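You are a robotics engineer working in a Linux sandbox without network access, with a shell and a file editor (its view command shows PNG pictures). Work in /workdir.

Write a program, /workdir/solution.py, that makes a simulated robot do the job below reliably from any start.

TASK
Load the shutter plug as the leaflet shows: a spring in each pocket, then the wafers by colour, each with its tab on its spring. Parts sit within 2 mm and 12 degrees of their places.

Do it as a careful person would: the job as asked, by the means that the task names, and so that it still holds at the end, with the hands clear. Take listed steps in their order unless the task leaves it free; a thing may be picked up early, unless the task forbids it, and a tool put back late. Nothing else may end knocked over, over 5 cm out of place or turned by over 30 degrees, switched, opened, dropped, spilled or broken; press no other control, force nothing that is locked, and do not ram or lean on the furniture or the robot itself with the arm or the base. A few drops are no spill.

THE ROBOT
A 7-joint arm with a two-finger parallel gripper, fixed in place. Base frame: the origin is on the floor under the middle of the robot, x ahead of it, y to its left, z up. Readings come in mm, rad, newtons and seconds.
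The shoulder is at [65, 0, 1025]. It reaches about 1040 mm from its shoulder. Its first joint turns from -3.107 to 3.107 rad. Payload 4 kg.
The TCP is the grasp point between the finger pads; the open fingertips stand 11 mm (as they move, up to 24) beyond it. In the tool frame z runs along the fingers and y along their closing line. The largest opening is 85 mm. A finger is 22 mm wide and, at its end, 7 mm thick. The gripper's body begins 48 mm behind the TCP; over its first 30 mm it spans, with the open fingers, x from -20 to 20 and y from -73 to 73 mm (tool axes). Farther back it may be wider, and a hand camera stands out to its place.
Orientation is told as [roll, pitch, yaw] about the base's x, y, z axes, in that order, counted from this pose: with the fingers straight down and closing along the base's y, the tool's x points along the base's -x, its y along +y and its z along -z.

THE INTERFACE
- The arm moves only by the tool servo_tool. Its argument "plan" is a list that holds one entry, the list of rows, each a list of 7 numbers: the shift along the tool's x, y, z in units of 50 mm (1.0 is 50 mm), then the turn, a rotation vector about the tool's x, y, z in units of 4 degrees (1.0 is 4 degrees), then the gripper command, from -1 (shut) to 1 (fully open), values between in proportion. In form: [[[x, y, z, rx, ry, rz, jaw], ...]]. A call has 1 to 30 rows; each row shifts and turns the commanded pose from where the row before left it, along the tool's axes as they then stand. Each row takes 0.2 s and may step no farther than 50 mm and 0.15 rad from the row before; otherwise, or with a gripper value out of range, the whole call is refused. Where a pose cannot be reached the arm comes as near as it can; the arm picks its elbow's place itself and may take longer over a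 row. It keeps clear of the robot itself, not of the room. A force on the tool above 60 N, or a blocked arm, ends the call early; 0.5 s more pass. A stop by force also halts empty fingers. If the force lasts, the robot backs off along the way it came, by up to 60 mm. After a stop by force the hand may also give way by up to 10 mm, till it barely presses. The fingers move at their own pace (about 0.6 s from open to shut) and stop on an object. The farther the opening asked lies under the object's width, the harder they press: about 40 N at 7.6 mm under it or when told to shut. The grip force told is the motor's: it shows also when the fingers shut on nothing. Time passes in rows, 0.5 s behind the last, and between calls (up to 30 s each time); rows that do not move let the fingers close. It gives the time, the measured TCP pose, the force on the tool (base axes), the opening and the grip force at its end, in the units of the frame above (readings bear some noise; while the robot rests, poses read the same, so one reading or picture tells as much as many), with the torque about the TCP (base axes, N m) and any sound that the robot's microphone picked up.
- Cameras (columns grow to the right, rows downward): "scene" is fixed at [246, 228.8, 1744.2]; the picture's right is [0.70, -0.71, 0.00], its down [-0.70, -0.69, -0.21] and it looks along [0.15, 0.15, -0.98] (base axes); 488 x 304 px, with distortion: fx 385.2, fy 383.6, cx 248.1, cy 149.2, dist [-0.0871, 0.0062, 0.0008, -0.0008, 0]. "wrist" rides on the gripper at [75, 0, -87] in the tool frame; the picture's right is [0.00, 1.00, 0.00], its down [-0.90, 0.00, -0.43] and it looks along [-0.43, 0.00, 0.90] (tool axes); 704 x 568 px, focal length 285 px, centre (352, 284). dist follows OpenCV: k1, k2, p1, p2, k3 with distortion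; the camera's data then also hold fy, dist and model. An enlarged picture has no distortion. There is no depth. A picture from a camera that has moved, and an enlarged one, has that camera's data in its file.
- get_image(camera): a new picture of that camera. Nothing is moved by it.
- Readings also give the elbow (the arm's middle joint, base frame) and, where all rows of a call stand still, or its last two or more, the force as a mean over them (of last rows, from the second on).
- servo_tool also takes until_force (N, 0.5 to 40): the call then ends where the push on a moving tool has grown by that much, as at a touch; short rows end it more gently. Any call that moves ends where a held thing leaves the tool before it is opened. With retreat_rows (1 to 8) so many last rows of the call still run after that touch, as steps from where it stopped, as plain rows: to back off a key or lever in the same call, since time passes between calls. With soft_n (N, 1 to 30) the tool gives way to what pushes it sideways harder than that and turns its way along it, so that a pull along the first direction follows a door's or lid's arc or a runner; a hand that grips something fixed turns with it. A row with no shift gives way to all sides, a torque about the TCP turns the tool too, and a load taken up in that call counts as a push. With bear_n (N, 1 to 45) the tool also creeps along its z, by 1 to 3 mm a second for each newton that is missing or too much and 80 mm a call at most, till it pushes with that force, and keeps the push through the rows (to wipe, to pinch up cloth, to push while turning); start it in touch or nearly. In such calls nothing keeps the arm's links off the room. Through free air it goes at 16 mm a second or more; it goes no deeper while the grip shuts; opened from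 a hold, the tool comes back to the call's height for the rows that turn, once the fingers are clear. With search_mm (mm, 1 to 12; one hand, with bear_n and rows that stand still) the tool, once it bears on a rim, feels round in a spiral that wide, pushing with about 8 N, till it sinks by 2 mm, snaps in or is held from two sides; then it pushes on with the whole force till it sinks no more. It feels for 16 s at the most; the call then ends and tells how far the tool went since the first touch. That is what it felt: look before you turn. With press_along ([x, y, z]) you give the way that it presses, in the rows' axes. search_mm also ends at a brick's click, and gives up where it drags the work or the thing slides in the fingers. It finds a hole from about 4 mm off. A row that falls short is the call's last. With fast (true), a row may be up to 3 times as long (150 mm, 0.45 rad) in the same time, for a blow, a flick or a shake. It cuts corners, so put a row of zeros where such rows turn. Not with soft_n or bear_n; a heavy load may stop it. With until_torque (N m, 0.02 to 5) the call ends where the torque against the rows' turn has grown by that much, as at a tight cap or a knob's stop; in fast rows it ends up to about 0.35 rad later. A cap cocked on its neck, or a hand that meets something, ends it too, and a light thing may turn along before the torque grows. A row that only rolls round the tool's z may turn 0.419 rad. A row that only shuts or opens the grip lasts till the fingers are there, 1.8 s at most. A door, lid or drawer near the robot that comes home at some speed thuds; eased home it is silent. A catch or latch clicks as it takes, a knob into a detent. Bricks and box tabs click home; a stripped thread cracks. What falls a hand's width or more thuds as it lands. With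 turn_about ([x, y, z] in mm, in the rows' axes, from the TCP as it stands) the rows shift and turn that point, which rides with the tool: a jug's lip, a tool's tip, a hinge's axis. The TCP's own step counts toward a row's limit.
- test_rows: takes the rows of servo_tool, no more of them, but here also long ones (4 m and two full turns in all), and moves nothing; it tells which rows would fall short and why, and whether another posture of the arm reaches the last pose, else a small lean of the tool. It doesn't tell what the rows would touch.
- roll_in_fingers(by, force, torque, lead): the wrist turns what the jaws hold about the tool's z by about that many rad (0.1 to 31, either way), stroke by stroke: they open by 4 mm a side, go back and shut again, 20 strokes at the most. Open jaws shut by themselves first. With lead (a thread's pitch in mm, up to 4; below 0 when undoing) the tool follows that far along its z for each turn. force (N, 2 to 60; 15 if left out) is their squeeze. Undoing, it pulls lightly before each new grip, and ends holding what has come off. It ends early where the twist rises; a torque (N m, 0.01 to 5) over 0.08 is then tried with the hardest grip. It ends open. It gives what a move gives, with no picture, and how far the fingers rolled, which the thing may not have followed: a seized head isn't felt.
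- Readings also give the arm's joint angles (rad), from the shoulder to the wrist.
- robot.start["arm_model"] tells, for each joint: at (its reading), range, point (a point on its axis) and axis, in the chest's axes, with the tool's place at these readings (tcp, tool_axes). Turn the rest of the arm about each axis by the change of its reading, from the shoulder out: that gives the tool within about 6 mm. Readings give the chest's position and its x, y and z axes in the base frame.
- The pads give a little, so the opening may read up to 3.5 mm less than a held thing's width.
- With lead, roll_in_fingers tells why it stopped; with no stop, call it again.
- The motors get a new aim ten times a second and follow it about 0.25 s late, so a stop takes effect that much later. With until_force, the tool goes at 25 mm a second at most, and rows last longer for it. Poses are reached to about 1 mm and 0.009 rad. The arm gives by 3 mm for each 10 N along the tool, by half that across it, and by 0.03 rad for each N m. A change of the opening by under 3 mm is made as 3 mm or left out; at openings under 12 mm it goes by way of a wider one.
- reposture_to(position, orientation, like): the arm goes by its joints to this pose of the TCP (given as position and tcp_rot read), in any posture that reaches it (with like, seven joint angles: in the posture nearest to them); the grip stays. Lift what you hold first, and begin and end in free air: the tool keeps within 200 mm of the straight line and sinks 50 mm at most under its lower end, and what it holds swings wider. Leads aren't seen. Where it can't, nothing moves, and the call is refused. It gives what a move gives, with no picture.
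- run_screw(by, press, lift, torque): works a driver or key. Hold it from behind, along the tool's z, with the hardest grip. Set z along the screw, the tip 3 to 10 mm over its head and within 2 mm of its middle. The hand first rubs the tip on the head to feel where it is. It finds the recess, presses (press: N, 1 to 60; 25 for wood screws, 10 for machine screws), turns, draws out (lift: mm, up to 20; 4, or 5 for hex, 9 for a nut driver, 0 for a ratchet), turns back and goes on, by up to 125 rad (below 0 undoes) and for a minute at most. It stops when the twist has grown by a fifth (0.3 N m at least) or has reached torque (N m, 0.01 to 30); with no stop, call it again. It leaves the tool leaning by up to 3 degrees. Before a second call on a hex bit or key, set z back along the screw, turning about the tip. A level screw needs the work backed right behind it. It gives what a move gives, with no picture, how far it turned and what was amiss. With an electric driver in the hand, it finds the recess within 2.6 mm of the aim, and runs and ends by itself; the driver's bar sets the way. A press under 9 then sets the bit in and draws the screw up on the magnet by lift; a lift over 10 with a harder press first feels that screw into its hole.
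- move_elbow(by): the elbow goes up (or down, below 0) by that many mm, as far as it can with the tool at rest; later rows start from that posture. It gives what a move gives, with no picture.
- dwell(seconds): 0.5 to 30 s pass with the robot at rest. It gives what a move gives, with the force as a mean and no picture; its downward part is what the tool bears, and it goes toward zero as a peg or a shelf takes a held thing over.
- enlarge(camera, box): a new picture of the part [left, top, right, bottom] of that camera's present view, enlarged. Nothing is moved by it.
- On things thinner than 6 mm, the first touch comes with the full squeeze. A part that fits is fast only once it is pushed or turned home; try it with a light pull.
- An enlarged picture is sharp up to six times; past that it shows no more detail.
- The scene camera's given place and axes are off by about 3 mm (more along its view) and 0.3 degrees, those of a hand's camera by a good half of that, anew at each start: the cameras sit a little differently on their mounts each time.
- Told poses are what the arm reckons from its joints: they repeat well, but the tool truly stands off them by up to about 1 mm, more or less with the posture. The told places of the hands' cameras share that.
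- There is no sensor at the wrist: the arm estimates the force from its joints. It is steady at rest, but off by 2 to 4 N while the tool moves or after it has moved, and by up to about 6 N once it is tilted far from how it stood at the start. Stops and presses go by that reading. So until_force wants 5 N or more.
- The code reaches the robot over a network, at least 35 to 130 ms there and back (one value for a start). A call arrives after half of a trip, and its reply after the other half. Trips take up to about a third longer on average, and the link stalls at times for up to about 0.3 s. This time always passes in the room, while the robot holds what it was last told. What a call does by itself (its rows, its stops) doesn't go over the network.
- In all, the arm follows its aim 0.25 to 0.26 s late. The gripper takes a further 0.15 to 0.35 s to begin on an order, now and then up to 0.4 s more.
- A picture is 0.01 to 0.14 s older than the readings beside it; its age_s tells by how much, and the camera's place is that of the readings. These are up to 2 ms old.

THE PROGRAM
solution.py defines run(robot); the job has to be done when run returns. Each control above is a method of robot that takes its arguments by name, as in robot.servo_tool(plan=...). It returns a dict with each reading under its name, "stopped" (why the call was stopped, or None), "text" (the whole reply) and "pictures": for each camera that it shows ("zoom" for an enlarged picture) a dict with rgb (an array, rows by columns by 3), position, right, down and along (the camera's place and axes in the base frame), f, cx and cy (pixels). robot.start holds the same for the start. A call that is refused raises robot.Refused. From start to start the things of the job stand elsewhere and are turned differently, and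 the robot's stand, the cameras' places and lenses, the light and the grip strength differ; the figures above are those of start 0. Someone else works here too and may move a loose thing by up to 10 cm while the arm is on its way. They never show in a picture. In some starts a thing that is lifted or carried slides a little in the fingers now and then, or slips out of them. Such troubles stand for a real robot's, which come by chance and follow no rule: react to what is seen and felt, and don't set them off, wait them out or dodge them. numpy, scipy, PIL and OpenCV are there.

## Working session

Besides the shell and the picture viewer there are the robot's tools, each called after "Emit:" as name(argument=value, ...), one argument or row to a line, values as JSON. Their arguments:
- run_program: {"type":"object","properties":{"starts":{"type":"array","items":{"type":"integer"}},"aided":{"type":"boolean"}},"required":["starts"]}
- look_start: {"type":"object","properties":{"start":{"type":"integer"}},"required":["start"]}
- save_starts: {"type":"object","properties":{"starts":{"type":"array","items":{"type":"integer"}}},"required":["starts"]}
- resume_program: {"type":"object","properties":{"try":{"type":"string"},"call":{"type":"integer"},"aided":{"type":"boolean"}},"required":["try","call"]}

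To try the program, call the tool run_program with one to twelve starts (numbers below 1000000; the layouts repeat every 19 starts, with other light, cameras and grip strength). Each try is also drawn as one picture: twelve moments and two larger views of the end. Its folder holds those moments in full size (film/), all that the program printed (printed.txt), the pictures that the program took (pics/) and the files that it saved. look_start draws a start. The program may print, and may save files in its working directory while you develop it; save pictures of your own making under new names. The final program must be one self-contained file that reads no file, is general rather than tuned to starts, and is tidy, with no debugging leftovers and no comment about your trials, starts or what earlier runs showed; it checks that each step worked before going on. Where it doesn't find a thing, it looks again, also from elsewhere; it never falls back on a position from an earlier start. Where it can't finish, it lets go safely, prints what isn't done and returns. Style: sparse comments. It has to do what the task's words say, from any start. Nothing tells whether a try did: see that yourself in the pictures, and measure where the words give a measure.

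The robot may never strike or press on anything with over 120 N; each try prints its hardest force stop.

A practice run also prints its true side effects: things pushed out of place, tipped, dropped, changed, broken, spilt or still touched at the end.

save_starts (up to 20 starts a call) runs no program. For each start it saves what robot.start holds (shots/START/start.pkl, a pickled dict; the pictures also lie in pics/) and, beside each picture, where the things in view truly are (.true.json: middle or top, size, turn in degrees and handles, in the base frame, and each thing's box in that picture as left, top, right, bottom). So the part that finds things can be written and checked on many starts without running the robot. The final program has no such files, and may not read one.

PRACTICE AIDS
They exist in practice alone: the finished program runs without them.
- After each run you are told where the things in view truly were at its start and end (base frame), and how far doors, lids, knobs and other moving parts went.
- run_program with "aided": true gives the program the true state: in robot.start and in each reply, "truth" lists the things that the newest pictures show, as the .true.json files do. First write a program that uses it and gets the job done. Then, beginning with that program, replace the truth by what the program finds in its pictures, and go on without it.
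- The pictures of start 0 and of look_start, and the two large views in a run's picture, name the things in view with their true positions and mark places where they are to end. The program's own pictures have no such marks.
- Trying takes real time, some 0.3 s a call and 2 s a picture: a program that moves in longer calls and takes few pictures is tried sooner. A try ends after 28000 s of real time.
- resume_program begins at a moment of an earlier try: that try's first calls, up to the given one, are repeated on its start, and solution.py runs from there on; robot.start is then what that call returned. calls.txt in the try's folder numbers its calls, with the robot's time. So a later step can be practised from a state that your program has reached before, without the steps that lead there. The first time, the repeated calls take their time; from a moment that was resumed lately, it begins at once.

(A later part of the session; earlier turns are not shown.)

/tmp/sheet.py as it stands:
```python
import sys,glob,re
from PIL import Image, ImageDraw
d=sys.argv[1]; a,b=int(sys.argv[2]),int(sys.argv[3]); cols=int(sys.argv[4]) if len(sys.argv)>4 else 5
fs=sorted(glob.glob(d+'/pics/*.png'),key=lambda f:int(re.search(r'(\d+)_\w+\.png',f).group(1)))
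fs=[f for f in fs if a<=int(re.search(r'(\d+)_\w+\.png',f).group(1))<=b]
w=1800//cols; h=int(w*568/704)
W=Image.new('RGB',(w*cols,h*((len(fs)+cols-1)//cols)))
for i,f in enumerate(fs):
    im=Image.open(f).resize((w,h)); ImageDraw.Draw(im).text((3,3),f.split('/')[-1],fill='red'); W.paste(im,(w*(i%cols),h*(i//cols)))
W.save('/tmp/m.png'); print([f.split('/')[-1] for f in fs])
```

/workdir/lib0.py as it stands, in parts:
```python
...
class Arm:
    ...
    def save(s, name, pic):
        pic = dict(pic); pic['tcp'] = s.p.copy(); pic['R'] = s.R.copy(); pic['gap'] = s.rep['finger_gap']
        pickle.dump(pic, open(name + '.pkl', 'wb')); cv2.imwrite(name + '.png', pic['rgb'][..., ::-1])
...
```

```bash
cd /workdir && sed -n 420,941p src/d_job.py
```

```text
            return False
        line = np.linspace(-5.5, 5.5, 12)[:, None] * rz(yaw)[:, 0]
        floors = self.cradle_height(middle + line)
        line += view.lift(middle, self.bench + np.median(floors) + 2)
        line[:, 2] += (floors - np.median(floors)).clip(0)
        body = (line[:, None] + 2 * np.vstack([rz(yaw).T[1:], -rz(yaw).T[1:]])).reshape(-1, 3)
        things = Map(view, middle, 0, 45, 1.0).points.reshape(-1, 3)
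        things[:, 2] = self.bench + self.cradle_height(things)
        grips = []
        for turn, x in product(range(0, 360, 90), range(-12, 13)):
            depth, tips, width = self.grip_from_above(things, body, yaw + turn, x, True)
            merit = min(depth, 4) - abs(x) / 8 - width / 5 + self.chance.uniform(0, 0.2 * self.misses)
            grips.append((merit, tips, width, yaw + turn))
        _, tips, width, yaw = max(grips, key=lambda grip: grip[0])
        log('stray grip', _, (tips - self.plug) @ rz(self.yaw), width, yaw)  #D
        place, heading = self.free_place()
        self.reach_round(body, tips, width, yaw)
        arm.grip(max(width - 5, 0))
        log('stray held', arm.gap)  #D
        self.check_hold(width, 1.8)
        arm.shift(0, 0, -15, 3, 0)
        self.set_down(place, self.held, heading)
        self.spots.insert(0, place)
        return True

    def next_spring(self):
        """Loads one more spring; False when all are in."""
        tag('check')  #D
        view, plug, yaw = self.inspect(self.yaw)
        states = pocket_states(view, plug, yaw, self.open)
        empty = self.empty = [slot for slot in SPRING_ORDER if states.get(slot) == 'empty']
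        perched = [slot for slot in SPRING_ORDER if states.get(slot) == 'perched' and slot not in self.felt]
        if not perched and not empty:
            return False
        loaded = [(slot, POCKET_Y, 7.5) for slot in range(6) if states.get(slot, 'filled') == 'filled']
        loaded += [(slot, y, 12) for slot in self.seated for y in (-4, 0, 4)]
        if self.clear_spring(view, [plug + rz(yaw) @ [(k - 2.5) * PITCH, side_of(k) * y, z] for k, y, z in loaded]):
            return True
        if perched:
            self.reseat_spring(perched[0])
        else:
            self.felt.discard(empty[0])
            self.seat_spring(empty[0], self.fetch_spring(len(empty)))
        return True

    def repeat(self, step):
        """Repeats a step till it finds nothing left to do."""
        self.misses = 0
        while self.misses < 20 and self.arm.reply['t'] < 6000:
            try:
                if self.missed is not None:
                    self.recover()
                if not step():
                    return
            except (Missed, ValueError, self.robot.Refused) as miss:
                print('Trying again:', miss)
                if not isinstance(miss, Missed): traceback.print_exc(file=sys.stdout)  #D
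                log('MISSED', miss, self.arm.p, self.arm.gap, self.arm.reply['joint angles'])  #D
                self.misses += 1
                if self.missed is None:
                    self.missed = self.arm.p
        raise Unfinished('too many attempts failed')

    def let_go(self):
        """Backs off and puts down what is still held."""
        arm = self.arm
        arm.read(arm.reply, sync=True)
        arm.rise(arm.p[2] + 25)
        tag('missed'); arm.look(arm.at([5, 0, 35]), 200)  #D
        if arm.gap > 1 and arm.reply['grasp_force'] > 5:
            arm.unwind()
            self.missed, heading = self.free_place()
            self.set_down(self.missed, self.held, heading)

    def recover(self):
        """Frees the hand after a miss and looks for what may have fallen there."""
        self.let_go()
        self.arm.unwind()
        self.dismissed, self.rack = [], None
        if self.wood:
            self.survey(self.missed)
            self.spots.sort(key=lambda spot: np.linalg.norm((spot - self.missed)[:2]))
        self.missed = None

    def find_rack(self):
        self.arm.jaw, self.metals = 1.0, {}
        for x, y in ((80, 40), (120, 130), (80, -60), (-120, 40)):
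            view, _ = self.overview(x, y)
            self.rack = find_rack(view, self.place(80, -40, RACK_HEIGHT - AXIS_HEIGHT), self.wood)
            log('rack', self.rack)  #D
            if self.rack:
                centre, yaw = self.rack
                self.rack = centre, self.yaw + (yaw - self.yaw + 90) % 180 - 90
                return
        raise Unfinished('the wafer rack was not found')

    def racked_wafer(self, metal):
        """(top, direction of the tab) of a wafer of this metal in the rack, or None; one that is askew is set aside."""
        if self.rack is None:
            self.find_rack()
        self.arm.jaw = jaw_for(AJAR)
        for k in sorted(range(6), key=lambda k: self.metals.get(k) != metal):
            if self.metals.get(k, metal) != metal:
                continue
            centre, yaw = self.rack
            along = [(k - 2.5) * RACK_PITCH, 0, WAFER_TOP - RACK_HEIGHT]
            top = centre + rz(yaw) @ along
            tag('wafer')  #D
            found = wafer_from_above(self.look_down(top, CLOSE_LOOK, yaw - 90), top, yaw)
            log('wafer', k, found)  #D
            self.metals[k] = found and found[3]
            if found:
                top, yaw, tab = found[:3]
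                self.rack = top - rz(yaw) @ along, yaw
                if self.metals[k] == metal:
                    self.metals[k] = None
                    if tab and all(np.linalg.norm(top - other) > 3 for other in self.askew):
                        return top, tab * rz(yaw)[:, 1]
                    return self.pull_wafer(top, yaw)

    def cradle_height(self, points):
        """How high the cradle, the plug and its wafers stand over the bench at these places."""
        x, y, _ = np.moveaxis((points - self.cradle) @ rz(self.yaw), -1, 0)
        along, y = (points - self.plug) @ rz(self.yaw)[:, 0], abs(y)
        barrel = lambda radius: (y < radius) * (AXIS_HEIGHT + np.sqrt(np.maximum(radius ** 2 - y ** 2, 0)))
        plate = 8 * (abs(x) < PLATE[0]) * (y < PLATE[1])
        bolts = 12.5 * (np.hypot(abs(x) - 46, y - 22.5) < 5.3)
        walls = AXIS_HEIGHT * (abs(x - 2.2) < 20) * (y < 17.5)
        fork = 41 * (abs(x - 30) < 9) * (y < 11.5)
        wafers = (AXIS_HEIGHT + WAFER_SEAT) * np.isin(np.round(along / PITCH + 2.5), list(self.seated)) * (y < 6)
        return np.maximum.reduce([plate, bolts, walls, fork, wafers, barrel(PLUG_R) * (abs(along) < 23),
                                  barrel(13.3) * (abs(along + 26) < 3.5)])

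    def sight_wafer(self, near, reach, metals, over=0):
        """Finds a loose wafer of one of these metals from three sides: (things round it, body, axes), or None."""
        self.arm.jaw = jaw_for(AJAR)
        tag('three', 3)  #D
        views = [self.look_down(near, CLOSE_LOOK, self.yaw - 90, 190, aside) for aside in ((0, 0), (85, 85), (85, -85))]
        seen = Outlines(views, near, self.bench, self.wood)
        for _ in range(3):
            seeds = seen.seeds(reach)
            seeds = seeds[seeds[:, 2] > over]
            if len(seeds) < 20:
                break
            middle, turn, share = seen.fit(seeds)
            body = WAFER @ turn.T + middle
            log('pose', (middle - self.plug) @ rz(self.yaw) + [0, 0, 36], turn[2], share, len(seeds), metal_of(seen.colour(middle, turn), self.neutral))  #D
            if share < 0.72:
                break
            tops, others = self.things_round(seen, body)
            floors = tops[cKDTree(tops[:, :2]).query(body[:, :2], 21)[1], 2]
            under_ring = ((body - self.plug) @ rz(self.yaw)[:, 0] < -17) & (body[:, 2] < self.plug[2] - 13)
            sunk = ((floors.min(1) > body[:, 2] + 3) & ~(under_ring & self.on_cradle(body))).mean() > 0.12
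            sure = share > 0.9 or middle[2] < self.bench + 22
            log('sunk', sunk, sure)  #D
            if sure and not sunk and metal_of(seen.colour(middle, turn), self.neutral) in metals:
                # A wafer that seems to lie a little under its support lies on it.
                under = np.median(floors[:, 0]) + 1 - middle[2]
                return np.vstack([tops, others]), body + under * (0 < under < 4) * UP, turn
            seen.erase(body)

    def things_round(self, seen, body):
        """Points round a wafer: on the tops of bench, cradle and racks, and on other wafers."""
        flat = Map(seen.views[0], np.append(body.mean(0)[:2], self.bench + RACK_HEIGHT), 0, 45, 1.0)
        beside = lambda points: (abs((points - self.cradle) @ rz(self.yaw)[:, :2]) > PLATE + 4).any(-1)
        racks = flat.wider_than(flat.closed(flat.wider_than(self.wood.other(flat), 8), 16), 12) & beside(flat.points)
        tops, others = flat.points.copy(), seen.others(body)
        tops[..., 2] = self.bench + np.where(racks, RACK_HEIGHT, self.cradle_height(tops))
        return tops.reshape(-1, 3), others[beside(others)]

    def grip_from_above(self, things, body, yaw, x, faces):
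        """Plans a grip from above with the part's middle at the tool's x: (depth, place of the tips, width)."""
        R = down(yaw)
        origin = body.mean(0) - x * R[:, 0]
        between = abs((body - origin) @ R[:, 0]) < 11
        if between.mean() < 0.3 or not self.can_work(origin, yaw):
            return -99, origin, 0
        body = body[between]
        across = (body - origin) @ R[:, 1]
        origin, width = origin + (across.max() + across.min()) / 2 * R[:, 1], np.ptp(across)
        along, out = abs((things - origin) @ R[:, :2]).T
        swept = (along < 12.5) & (out > min(width, 14) / 2 - 1)
        # Above its tip a finger grows thicker.
        out = out - max(width + 6, AJAR) / 2
        clear = things[:, 2] - np.where(out < 8.5, 0, 1.8 * out - 12)
        tips = max(clear[swept].max(initial=self.bench), body[:, 2].min(), body[:, 2].max() - 12)
        sides = [body] if faces else [body[across < across.min() + 1], body[across > across.max() - 1]]
        return min(side[:, 2].max() for side in sides) - tips, np.append(origin[:2], tips), width

    def reach_round(self, body, tips, width, yaw):
        """Brings the open fingers down on both sides of a loose part, as far as they can go."""
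        arm, over = self.arm, np.append(tips[:2], body[:, 2].max() + 4)
        arm.jaw = jaw_for(max(width + 6, AJAR))
        self.move(over + 6 * UP, [0, 0, TIP], yaw)
        arm.align([0, 0, TIP], over)
        arm.touch((0, 0, 2), over[2] - tips[2] + 4, False)
        tag('flat'); arm.look(body.mean(0), 160)  #D
        x, _, z = ((body - arm.p) @ arm.R).T
        self.held = np.array([(x.max() + x.min()) / 2, 0, max(z.max(), TIP)])

    def best_wafer_grip(self, things, body, turn):
        """The best grip: (depth, place of the tips, width, yaw, pinched parts: 0 sides, 1 ends, 2 faces)."""
        grips = []
        for axis, square, x in product(range(3), (-90, 90), range(-12, 13, 2)):
            if abs(turn[2, axis]) < 0.75:
                yaw = bearing(turn[:, axis]) + square
                depth, tips, width = self.grip_from_above(things, body, yaw, x, axis == 2)
                # The narrow ends slip from under the fingertips unless these reach well past them.
                depth -= 2.5 * (axis == 1)
                merit = (3 * np.clip(depth - 1.2, -9, 0) + min(depth, 8) / 4 + (0, -2, 1)[axis] - abs(x + 2) / 8
                         + turn[:, 1] @ down(yaw)[:, 0] / 2 + self.chance.uniform(0, 0.1 * self.misses))
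                grips.append((merit, depth, tips, width, yaw, axis))
        return max(grips, key=lambda grip: grip[0])[1:]

    def drag_wafer(self, things, body):
        """Draws a wafer away from what keeps the fingers from it, with the shut fingertips pressed on it."""
        arm, top = self.arm, body[body[:, 2] > body[:, 2].max() - 3].mean(0)
        walls = cKDTree(things[things[:, 2] > top[2], :2])
        room = lambda points, most: min(walls.query(points[:, :2])[0].min(), most)
        pad = np.array([(u, v, 0) for u in range(-11, 12, 2) for v in range(-7, 8, 2)])
        plans = []
        for yaw, x, (u, v) in product(range(0, 360, 15), (0, 8, -8), ((1, 0), (-1, 0), (0, 1), (0, -1))):
            R = down(yaw)
            if self.can_work(top, yaw):
                clear = min(room(top + (pad + [s * u - x, s * v, 0]) @ R.T, 2.5) for s in (0, 10, 20))
                gain = sum(room(body + R @ [s * u, s * v, 0], 10) for s in (4, 10, 20))
                merit = 20 * clear + gain - abs(x) / 4 + self.chance.uniform(0, self.misses)
                plans.append((merit, clear, yaw, x, u, v))
        _, clear, yaw, x, u, v = max(plans)
        log('drag', clear, yaw, x, down(yaw) @ [u, v, 0] @ rz(self.yaw))  #D
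        if clear < 1.5:
            raise Missed('the fingers have no room at the wafer')
        arm.jaw = -1.0
        self.move(top + 30 * UP, [x, 0, TIP], yaw)
        arm.align([x, 0, TIP], top + 12 * UP)
        arm.touch((0, 0, 2), 20)
        tag('drag'); arm.look(top, 160)  #D
        if arm.at([0, 0, TIP])[2] > body[:, 2].max() + 2.5:
            raise Missed('something is in the way of the fingers')
        arm.shift(0, 0, 1)
        for _ in range(4):
            if arm.shift(5 * u, 5 * v, 0, 2) @ [u, v, 0] > 2.5:
                break
        tag('drag'); arm.look(top, 160)  #D
        arm.shift(0, 0, -15, 5)
        return top + down(yaw) @ [12 * u, 12 * v, 0]

    def regrip_flat(self, middle, side):
        """Lays a wafer that is held flat on the cradle's plate, its top overhanging, and takes it anew aslant.

        Its top lies toward that side of the tool's x. Gives its lower end's place in the tool.
        """
        arm, along = self.arm, rz(self.yaw)[:, 0]
        on_edge = [middle + side * (11 - OVERHANG), 0, TIP]
        self.move(self.ledge + 14 * UP, on_edge, self.yaw + 90 - 90 * side)
        arm.align(on_edge, self.ledge + 6 * UP)
        arm.touch((0, 0, 2), 12)
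        log('laid', (arm.at(on_edge) - self.ledge) @ rz(self.yaw), arm.gap)  #D
        foot = arm.at(on_edge) + (22 - OVERHANG) * along + UP
        arm.grip(22)
        tag('prop'); arm.look(self.ledge, 160)  #D
        on_edge = [9.5 - OVERHANG, 0, TIP]
        self.move(self.ledge + 14 * UP, on_edge, self.yaw, LEAN - 92)
        arm.align(on_edge, self.ledge + 6 * UP)
        arm.touch((1, 0, 2), 12)
        tag('prop'); arm.look(self.ledge, 160)  #D
        arm.grip(9)
        log('regrip', (arm.at(on_edge) - self.ledge) @ rz(self.yaw), arm.gap)  #D
        tag('prop'); arm.look(self.ledge, 160)  #D
        self.check_hold(14.0, 1.5)
        foot = arm.R.T @ (foot - arm.p) * [1, 0, 1]
        arm.shift(-4, 0, -10)
        return foot

    def shift_wafer(self, things, body, turn, place, heading):
        """Brings a loose wafer one step nearer to standing free; gives its new place."""
        arm = self.arm
        depth, tips, width, yaw, pinch = self.best_wafer_grip(things, body, turn)
        log('shift', depth, tips - body.mean(0), width, yaw, pinch)  #D
        if depth < 0.8:
            return self.drag_wafer(things, body)
        self.reach_round(body, tips, width, yaw)
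        top, body, middle = turn[:, 1] @ arm.R, (body - arm.p) @ arm.R, self.held[0]
        if pinch == 2:
            arm.grip(0)
        holds = 1.2 < arm.gap < width + 2 if pinch == 2 else arm.pinch(width)
        tilt = np.degrees(np.arctan2(top[0], -top[2]))
        log('flat held', arm.gap, arm.at([0, 0, TIP]) - tips, 'tilt', tilt, middle)  #D
        if not holds or arm.shift(0, 0, -8)[2] < -5:
            arm.grip(arm.gap + 10)
            raise Missed('the fingers do not hold the wafer')
        if pinch == 0 and abs(arm.gap - 14) < 1 and abs(abs(tilt) - 90) < 10 and abs(middle) < 6:
            foot, lean = self.regrip_flat(middle, np.sign(tilt)), LEAN
        else:
            lean = min(tilt, LEAN) if -35 < tilt < (110 if pinch else 50) else LEAN if abs(tilt) > 135 else 0
            lean *= pinch != 1
            up = down(heading, lean)[2]
            lowest = min((body @ up).min(), CORNER @ up, CORNER * [-1, 1, 1] @ up)
            foot = (body.mean(0) + up * (lowest - body.mean(0) @ up)) * [1, 0, 1]
        self.set_down(place, foot, heading, lean)
        return place

    def loose_wafer(self, spot, slot):
        """(top, direction of the tab) once the slot's wafer at this spot stands ready to be taken, or None."""
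        free = None
        for _ in range(10):
            self.arm.unwind()
            found = self.sight_wafer(np.append(spot[:2], self.bench + 15), 12, [CODE[slot]])
            if found is None:
                if free:
                    self.survey(spot)
                return None
            things, body, turn = found
            self.spots = []
            if turn[2, 1] > 0.985:
                if self.grip_from_above(things, body, bearing(-side_of(slot) * turn[:, 0]), 4, True)[0] > WAFER_GRIP:
                    return (body - WAFER @ turn.T)[0] + 11 * turn[:, 1], turn[:, 0]
            free = free or self.free_place()
            spot = self.shift_wafer(things, body, turn, *free)
        raise Missed('the wafer does not stand up')

    def clear_plug(self):
        """Takes away a wafer that lies on the plug or its cradle; False if there is none."""
        found = self.sight_wafer(self.place(3, 0, 0), 36, CODE, self.plug[2] - 3)
        if found:
            self.spots.insert(0, self.shift_wafer(*found, *self.free_place()))
        return bool(found)

    def fetch_wafer(self, slot):
        """Takes up the slot's wafer by its faces; gives the place of its lower end in the tool."""
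        arm, offset = self.arm, np.array([4.0, 0, TIP - WAFER_GRIP])
        found, stale = None, self.rack is not None
        while found is None:
            loose = bool(self.spots)
            if loose:
                self.dismissed.append(self.spots.pop(0))
                found = self.loose_wafer(self.dismissed[-1], slot)
            else:
                found = self.racked_wafer(CODE[slot])
                if found or self.spots:
                    continue
                if stale:
                    self.rack, stale = None, False
                else:
                    self.survey_on(f'{CODE[slot]} wafer')
        self.dismissed = []
        top, tab = found
        on_wood = top[2] < self.bench + 26
        if on_wood:
            top[2] = self.bench + 22
        self.move(top + (WAFER_GRIP + 9) * UP, offset, bearing(-side_of(slot) * tab))
        tag('lpre' if loose else 'pre')  #D
        seen, share = wafer_from_side(arm.look(top), top, arm.R, on_wood)
        log('side', loose, on_wood, top, (seen - top) @ arm.R, share)  #D
        if share > (0.35 if on_wood else 0.5) and np.linalg.norm(seen - top) < 3.5:
            top = seen
        elif not loose:
            self.askew.append(top)
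            raise Missed('the wafer is not where it was')
        arm.align(offset, top + (WAFER_GRIP + 4) * UP)
        if not arm.lower(7, WAFER_GRIP - 3):
            raise Missed('something is in the way of the fingers')
        held = self.held = arm.R.T @ (top - 22 * UP - arm.p) * [1, 0, 1]
        arm.grip(0)
        log('held', held, arm.gap)  #D
        self.check_hold(2.0)
        arm.shift(0, 0, -15, 3, 0)
        return held

    def seat_wafer(self, slot, held):
        """Sets the wafer's end into its slot, as far as the fingers clear the others, and lets it down."""
        arm = self.arm
        goal = lambda: self.place((slot - 2.5) * PITCH, -0.17 - 0.28 * side_of(slot), 17.5)
        self.move(goal() + 8 * UP, held, self.yaw - 90)
        self.check_hold(2.0)
        tag('wheld')  #D
        self.follow_plug(arm.look(self.place((slot - 2.5) * PITCH, 0, 10)))
        tries = [(0, 0), (0.6, 0), (-0.6, 0), (0, 0.5), (0, -0.5), (1.2, 0), (-1.2, 0)]
        for _ in range(len(tries)):
            arm.align(held + [*tries[0], 0], goal())
            log('slot', slot, *tries[0], (arm.at(held) - self.plug) @ rz(self.yaw))  #D
            if arm.lower(*np.diff(np.round(np.linspace(0, self.tips_over_seat() - 2, 6)))):
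                log('release', (arm.at(held) - self.plug) @ rz(self.yaw), self.tips_over_seat())  #D
                arm.shift(0, 0, -2)
                tag('wrel'); arm.look(self.place((slot - 2.5) * PITCH, 0, 10))  #D
                arm.grip(AJAR)
                arm.shift(0, 0, -14, 4)
                return self.press_down(slot)
            log('blocked at', (arm.at(held) - self.plug) @ rz(self.yaw))  #D
            if arm.at(held)[2] < self.plug[2] + 7:
                # It stands on the spring: a stroke sets that upright, and the next try keeps farther from it.
                arm.stroke(2 * side_of(slot))
                held = held + [0.6 * side_of(slot), 0, 0]
            else:
                tries.pop(0)
            arm.shift(0, 0, -round(goal()[2] - arm.at(held)[2] + 2))
            tag('wblock'); arm.look(self.place((slot - 2.5) * PITCH, 0, 10))  #D
            self.check_hold(2.0)
        raise Missed('the wafer does not go into its slot')

    def seat_of(self, slot):
        return self.place((slot - 2.5) * PITCH, 0, WAFER_SEAT)

    def tips_over_seat(self):
        return self.arm.at([0, 0, TIP])[2] - self.plug[2] - WAFER_SEAT

    def press_down(self, slot):
        """Brings the shut fingertips down to where a seated wafer's top is, in case it has stuck on its way."""
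        arm = self.arm
        tag('wcheck'); arm.look(arm.at([4, 0, 40]))  #D
        arm.grip(0)
        for _ in range(3):
            way = round(self.tips_over_seat() - 0.3)
            if way < 1 or arm.lower(*[3] * (way // 3), *[1] * (way % 3)):
                break
            log('stuck', self.tips_over_seat())  #D
            # Drawing its top toward the tab levers its foot off the pocket's floor.
            arm.stroke(3 * side_of(slot))
        log('pressed', self.tips_over_seat())  #D
        stuck = self.tips_over_seat() > 1.6
        arm.shift(0, 0, -20, 5, 0)
        if stuck:
            return self.pull_wafer(self.seat_of(slot), self.yaw)
        self.seated.add(slot)
        self.open = [other for other in self.open if other != slot]

    def press_again(self, slot):
        self.move(self.seat_of(slot) + 19 * UP, [4, 0, TIP], self.yaw - 90)
        self.press_down(slot)

    def press_raised(self):
        """Presses down a wafer that is seen to stand higher than the others; False if there is none."""
        tag('level')  #D
        view = self.look_down(self.place(0, 0, 11), CLOSE_LOOK, self.yaw, 150, (0, -130))
        ends = wafer_ends(view, self.plug, self.yaw)
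        log('ends', ends, ends.max() - np.median(ends))  #D
        if ends.max() < np.median(ends) + 1.2:
            return False
        slot = int(ends.argmax())
        self.seated.discard(slot)
        self.presses += 1
        if self.presses > 4:
            raise Unfinished('a wafer stays too high')
        self.press_again(slot)
        return True

    def pull_wafer(self, top, yaw):
        """Takes a wafer that is not right out of its slot, in the plug or the rack, and sets it on the bench."""
        arm, offset = self.arm, np.array([0, 0, TIP])
        place, heading = self.free_place()
        arm.grip(9)
        self.move(top + 26 * UP, offset, yaw - 90)
        arm.align(offset, top + 20 * UP)
        arm.touch((0, 0, 2), 40)
        self.held = offset + [0, 0, 20]
        arm.grip(0)
        log('pulled', arm.gap, arm.at(offset) - top)  #D
        self.check_hold(2.0)
        arm.shift(0, 0, -30, 3, 0)
        self.set_down(place, self.held, heading)
        self.spots.insert(0, place)

    def next_wafer(self):
        """Loads one more wafer, or takes out one that is wrong; False when all are in or a spring is missing."""
        tag('slots')  #D
        view, plug, yaw = self.inspect(self.yaw - 90)
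        states = slot_states(view, plug, yaw, plug_grey(view, plug, yaw))
        log('tabs', states)  #D
        self.open = [slot for slot in range(6) if states[slot] is None]
        self.seated -= set(self.open)
        odd = any(states[slot] != ((CODE[slot], True) if slot in self.seated else None) for slot in range(6))
        if odd and self.clear_plug():
            return True
        for slot in range(6):
            if states[slot] not in (None, (CODE[slot], True)):
                self.pull_wafer(self.seat_of(slot), self.yaw)
                return True
            if states[slot] and slot not in self.seated:
                self.press_again(slot)
                return True
        self.empty = [slot for slot, state in pocket_states(view, plug, yaw, self.open).items() if state == 'empty']
        if self.empty:
            return False
        if not self.open:
            return self.press_raised()
        self.seat_wafer(self.open[0], self.fetch_wafer(self.open[0]))
        return True

    def work(self):
        self.repeat(self.get_bearings)
        self.repeat(self.next_spring)
        self.repeat(lambda: self.measure_plug(self.yaw - 90, 20))
        for _ in range(3):
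            self.search_for(patches, 16, tiles_round(100, -60))
            self.repeat(self.next_wafer)
            if not self.empty:
                self.move(self.place(0, 0, 40), [10, 0, TIP], self.yaw); tag('end'); self.arm.look(self.place(0, 0, 10))  #D
                return
            self.search_for(glints, 10, tiles_round(0, -60))
            self.repeat(self.next_spring)
        raise Unfinished('the springs do not stay in')

    def withdraw(self):
        """Leaves the hand empty and well above the bench."""
        for step in (self.let_go, lambda: self.arm.rise(READY[2])):
            try:
                step()
            except (Missed, ValueError, self.robot.Refused) as problem:
                print('While withdrawing:', problem)


def run(robot):
    job = Job(robot)
    try:
        job.work()
        print('Done: six springs and six wafers are in.')
    except Exception as problem:
        if not isinstance(problem, Unfinished): traceback.print_exc(file=sys.stdout)  #D
        springs = [slot + 1 for slot in sorted(job.empty)]
        wafers = [slot + 1 for slot in range(6) if slot not in job.seated]
        print(f'Not done ({problem}). Counted from the blue end, springs {springs} and wafers {wafers} are not in.')
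    job.withdraw()
```

```bash
cd /workdir && grep -n -i "force\|missed\|stop" runs/078_start167/log.txt | head -30; grep -n "ROUTED 0" runs/078_start167/log.txt; cat runs/078_start167/printed.txt | tail -20
```

```text
247:   STOP 535.9 stopped in row 1: the force on the tool passed its limit at 60 N (the readings are from after the stop); the commanded pose is now the measured one [368.5, 304.3, 765.7] 11.1
248:Trying again: stopped in row 1: the force on the tool passed its limit at 60 N (the readings are from after the stop); the commanded pose is now the measured one
249:MISSED stopped in row 1: the force on the tool passed its limit at 60 N (the readings are from after the stop); the commanded pose is now the measured one [368.5 304.3 765.7] 11.1 [0.944, 0.71, 0.246, 1.908, -0.304, 0.559, 0.817]
250:   STOP 535.9 stopped in row 1: the force on the tool passed its limit at 60 N (the readings are from after the stop); the commanded pose is now the measured one [368.5, 304.3, 765.7] 11.1
251:      [v060_missed t=537.5]
606:      [v143_missed t=1268.1]
166:ROUTED 0
```

```bash
cd /workdir && sed -n 160,300p runs/078_start167/log.txt; ls runs/078_start167 | sed -n 1,200p | grep png | sed -n 45,70p; cat src/x_loose.py
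```

```text
      [v040_down t=353.3]
touch 0.0 [363.9 283.7 781.7] [-0.2, 1.1, -0.2]
touch -0.2 [363.9 283.7 779.5] [-0.3, 1.5, 0.0]
touch -0.2 [363.9 283.5 777.5] [0.7, 1.5, 0.8]
touch 1.8 [364.  283.5 777.5] [0.0, 0.7, 5.1]
set down [-0.29  0.03  0.39]
ROUTED 0
      [v041_three t=365.8]
      [v042_three t=367.5]
      [v043_three t=369.4]
pose [ -19.68 -113.51   11.2 ] [0.07 1.   0.04] 0.9777283999940258 425 copper
sunk False True
      [v044_lpre t=373.8]
side True True [364.44 287.06 762.07] [0.45 0.46 0.  ] 0.5476190476190477
lower 7 -0.2 [363.8 283.3 782.7] [1.0, 3.4, 1.1]
lower 6 -0.2 [364.1 282.4 776.7] [-0.2, 0.7, 0.2]
held [ 5.08 -0.   36.63] 2.1
      [v045_wheld t=392.8]
follow [ 0.19 -0.12 -0.04] 0.7619047619047619
slot 0 0 0 [-15.81  -1.02  17.21]
lower 3.0 0.2 [443.9 360.6 827.1] [0.2, 1.2, 0.1]
lower 3.0 -0.0 [443.8 360.6 823.9] [-1.1, 0.7, 0.3]
lower 3.0 1.1 [444.4 360.8 822. ] [-2.1, 0.7, 2.6]
lower 3.0 3.5 [444.3 360.7 821.4] [-2.6, 0.3, 6.6]
blocked at [-15.6   -0.52   8.71]
      [v046_wblock t=408.8]
slot 0 0.6 0 [-16.09  -1.59  17.99]
lower 3.0 0.1 [443.2 360.6 827.8] [1.4, 0.8, 0.9]
lower 3.0 -0.2 [443.1 360.8 824.5] [1.1, 2.1, 1.6]
lower 3.0 -0.1 [443.1 360.8 821.6] [0.6, 1.1, 1.5]
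lower 4.0 2.9 [444.3 361.9 820.6] [1.2, 1.2, 2.4]
blocked at [-16.31   0.33   7.91]
      [v047_wblock t=424.9]
slot 0 -0.6 0 [-16.64  -0.38  17.4 ]
lower 3.0 -0.0 [443.7 361.7 827.1] [-0.6, 1.7, 0.4]
lower 3.0 -0.1 [443.8 362.1 824. ] [-0.6, 1.9, 1.0]
lower 3.0 0.0 [443.9 362.  821.1] [0.2, 1.7, 2.8]
lower 3.0 -0.1 [444.  362.3 818. ] [1.6, 0.7, 1.5]
lower 3.0 0.5 [444.  362.3 815.6] [1.6, -0.1, 1.8]
release [-16.78   0.32   2.9 ] 2.527580394363099
      [v048_wrel t=441.4]
      [v049_wcheck t=445.5]
lower 3 0.1 [443.7 361.6 828.2] [-1.1, 2.7, -1.0]
lower 3 0.1 [443.8 361.7 825.2] [0.7, 2.1, 0.8]
lower 3 0.1 [443.9 361.6 822.2] [1.3, 0.4, 1.1]
lower 3 0.0 [443.8 361.8 819.1] [1.1, -0.4, 0.9]
lower 3 0.4 [444.4 362.  816.5] [-0.7, 0.2, 2.0]
lower 3 0.1 [443.8 361.9 813.2] [0.0, 1.5, 0.5]
pressed 0.12758039436312174
      [v050_slots t=458.1]
slid -0.40000000000000213 [-0.44  0.37 -0.14] 0.8825301204819277
slot 0 1.550648 1.5698714
slot 1 0.09087456 0.34371015
slot 2 0.08940928 0.35790595
slot 3 0.12137221 0.339265
slot 4 0.19413906 0.47504807
slot 5 0.22599445 0.3812788
tabs [('copper', True), None, None, None, None, None]
pockets [0.25 0.34 0.23 0.15 0.42] [0.45 0.76 0.51 0.34 0.87] [0.   0.57 0.33 0.48 0.32]
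      [v051_over t=460.6]
      [v052_wafer t=463.0]
wafer 0 (array([373.55, 200.85, 774.07]), -31.457311382314792, 1, 'brass')
      [v053_pre t=469.9]
side False False [373.55 200.85 774.07] [ 0.59 -0.12  0.  ] 0.9285714285714286
lower 7 0.6 [375.5 203.3 795.1] [0.0, 0.8, 1.3]
lower 6 0.4 [375.3 203.4 788.9] [-0.9, 0.1, 0.1]
held [ 3.79 -0.   36.82] 2.1
      [v054_down t=494.0]
touch 0.1 [362.  289.1 780.8] [-1.6, 2.5, 0.6]
touch 0.3 [362.1 289.4 779. ] [-0.7, 3.2, 0.6]
touch 0.3 [362.  289.3 777. ] [0.5, 3.0, 0.7]
touch 2.2 [362.2 289.5 776.9] [-0.4, 2.4, 5.4]
set down [ 0.63  0.58 -0.  ]
ROUTED 1
      [v055_three t=507.2]
      [v056_three t=508.9]
      [v057_three t=510.8]
pose [ -26.14 -100.96    1.51] [ 0.05 -0.03 -1.  ] 0.9738508232373061 424 brass
sunk False True
      [v058_over t=514.6]
shift 2.491930477989399 [-0.47  2.19 -1.53] 14.200773395432781 255.3086644864272 0
touch -0.2 [368.2 303.3 769. ] [0.2, 1.4, 0.1]
touch -0.1 [368.3 303.5 767.1] [0.3, 0.2, 0.5]
touch 0.0 [368.3 303.7 765.2] [1.5, 1.2, 0.7]
touch 0.8 [368.6 303.6 764. ] [0.6, 1.1, 3.1]
touch 2.8 [368.6 303.6 764. ] [-0.3, 0.0, 7.5]
      [v059_flat t=534.6]
   STOP 535.9 stopped in row 1: the force on the tool passed its limit at 60 N (the readings are from after the stop); the commanded pose is now the measured one [368.5, 304.3, 765.7] 11.1
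Trying again: stopped in row 1: the force on the tool passed its limit at 60 N (the readings are from after the stop); the commanded pose is now the measured one
MISSED stopped in row 1: the force on the tool passed its limit at 60 N (the readings are from after the stop); the commanded pose is now the measured one [368.5 304.3 765.7] 11.1 [0.944, 0.71, 0.246, 1.908, -0.304, 0.559, 0.817]
   STOP 535.9 stopped in row 1: the force on the tool passed its limit at 60 N (the readings are from after the stop); the commanded pose is now the measured one [368.5, 304.3, 765.7] 11.1
      [v060_missed t=537.5]
      [v061_tile t=541.4]
spot [ -18.6  -104.67  -28.  ]
spot [-27.24 -91.38 -28.  ]
spot [  81.81 -165.23  -28.  ]
      [v062_slots t=543.5]
slid -0.3000000000000007 [-0.32  0.57 -0.  ] 0.8704819277108434
slot 0 1.5624111 1.584684
slot 1 0.120984964 0.29855183
slot 2 0.089091934 0.3442709
slot 3 0.097443216 0.39469147
slot 4 0.20999868 0.44580728
slot 5 0.23075958 0.43487498
tabs [('copper', True), None, None, None, None, None]
pockets [0.26 0.3  0.2  0.21 0.34] [0.54 0.7  0.52 0.47 0.79] [0.   0.51 0.25 0.57 0.4 ]
      [v063_three t=545.5]
      [v064_three t=547.2]
      [v065_three t=549.2]
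pose [-22.06 -98.59   1.58] [ 0.05 -0.   -1.  ] 0.9739352173221328 711 brass
sunk False True
      [v066_over t=552.8]
shift 2.002646255071113 [-0.48  2.19 -1.26] 14.182992991080791 255.58875368851696 0
touch -0.1 [373.  302.2 769.5] [0.5, 0.4, 1.1]
touch -0.1 [373.1 302.1 767.5] [1.5, 0.5, 0.2]
touch -0.0 [373.  302.4 765.6] [-0.8, 1.4, 0.1]
touch 0.4 [373.  302.5 764. ] [-0.1, 1.0, 2.3]
touch 2.4 [373.  302.5 764. ] [-0.8, 0.2, 5.9]
      [v067_flat t=572.8]
flat held 14.1 [ 0.21  0.37 -0.21] tilt 90.07302440840351 -2.50067049465794
touch -0.1 [420.  393.1 776. ] [0.1, 3.0, -1.1]
touch -0.1 [420.1 393.  774. ] [-1.7, 2.2, -0.6]
touch 0.0 [420.1 393.  772.1] [-0.9, 1.5, -1.1]
touch 1.9 [420.1 393.1 772. ] [-1.8, 0.6, 2.4]
laid [0.13 0.09 0.1 ] 14.1
      [v068_prop t=593.5]
touch -0.0 [414.1 398.9 773.7] [0.2, 0.7, 0.0]
touch -0.2 [414.2 399.  771.3] [-0.1, 0.7, 0.3]
touch 0.7 [414.2 399.1 770. ] [-0.1, 0.8, 2.4]
touch 3.0 [414.2 399.2 770. ] [-1.0, -0.4, 6.6]
      [v069_prop t=610.1]
regrip [-0.84 -0.11 -0.29] 14.1
      [v070_prop t=612.9]
      [v071_down t=626.5]
touch 0.2 [307.1 345.5 766.7] [-0.1, 1.4, 1.6]
touch -0.2 [308.3 345.7 764.1] [-1.2, 1.4, 1.6]
touch 1.0 [308.1 345.9 763.1] [-0.9, 0.6, 3.1]
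touch 3.0 [308.1 345.8 762.8] [-1.0, 1.9, 7.5]
set down [ 0.55 -0.09  0.41]
      [v072_three t=653.9]
      [v073_three t=655.7]
v044_lpre.png
v045_wheld.png
v046_wblock.png
v047_wblock.png
v048_wrel.png
v049_wcheck.png
v050_slots.png
v051_over.png
v052_wafer.png
v053_pre.png
v054_down.png
v055_three.png
v056_three.png
v057_three.png
v058_over.png
v059_flat.png
v060_missed.png
v061_tile.png
v062_slots.png
v063_three.png
v064_three.png
v065_three.png
v066_over.png
v067_flat.png
v068_prop.png
v069_prop.png


_fetch = Job.fetch_wafer
_done = set()
def fetch_wafer(self, slot):
    if slot not in _done and not self.spots:
        _done.add(slot)
        place, heading = self.free_place()
        held = _fetch(self, slot)
        self.set_down(place, held, self.yaw - 90 + self.chance.uniform(-130, 130))
        self.spots.insert(0, place)
        log('ROUTED', slot)
    return _fetch(self, slot)
Job.fetch_wafer = fetch_wafer
```

```bash
cd /workdir && python3 /tmp/sheet.py runs/078_start167 58 61 2 && echo ok
```

```text
['060_zoom.png']
ok
```

View /tmp/m.png

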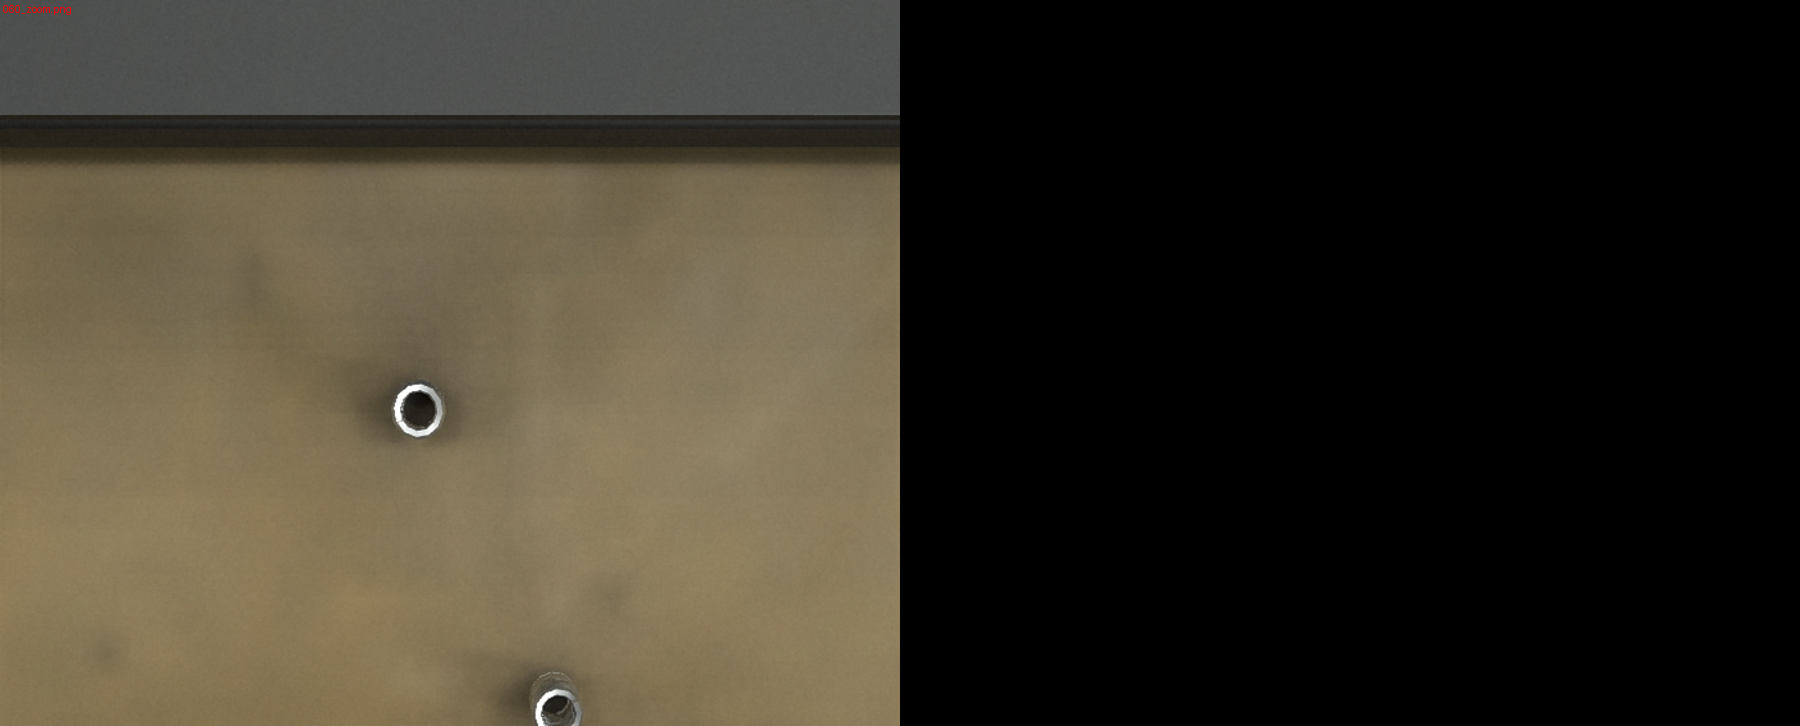

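```bash
cd /workdir && python3 -c "
from PIL import Image
ims=[Image.open('runs/078_start167/'+n) for n in ('v057_three.png','v059_flat.png','v060_missed.png','v067_flat.png')]
w,h=880,710
m=Image.new('RGB',(2*w,2*h))
for i,im in enumerate(ims): m.paste(im.resize((w,h)),((i%2)*w,(i//2)*h))
m.save('/tmp/m.png')"; grep -n "535\.\|534\.\|536\." runs/078_start167/calls.txt | cut -c1-300
```

```text
330:330 534.6 s servo_tool
331:331 534.7 s enlarge
332:332 535.9 s servo_tool
```

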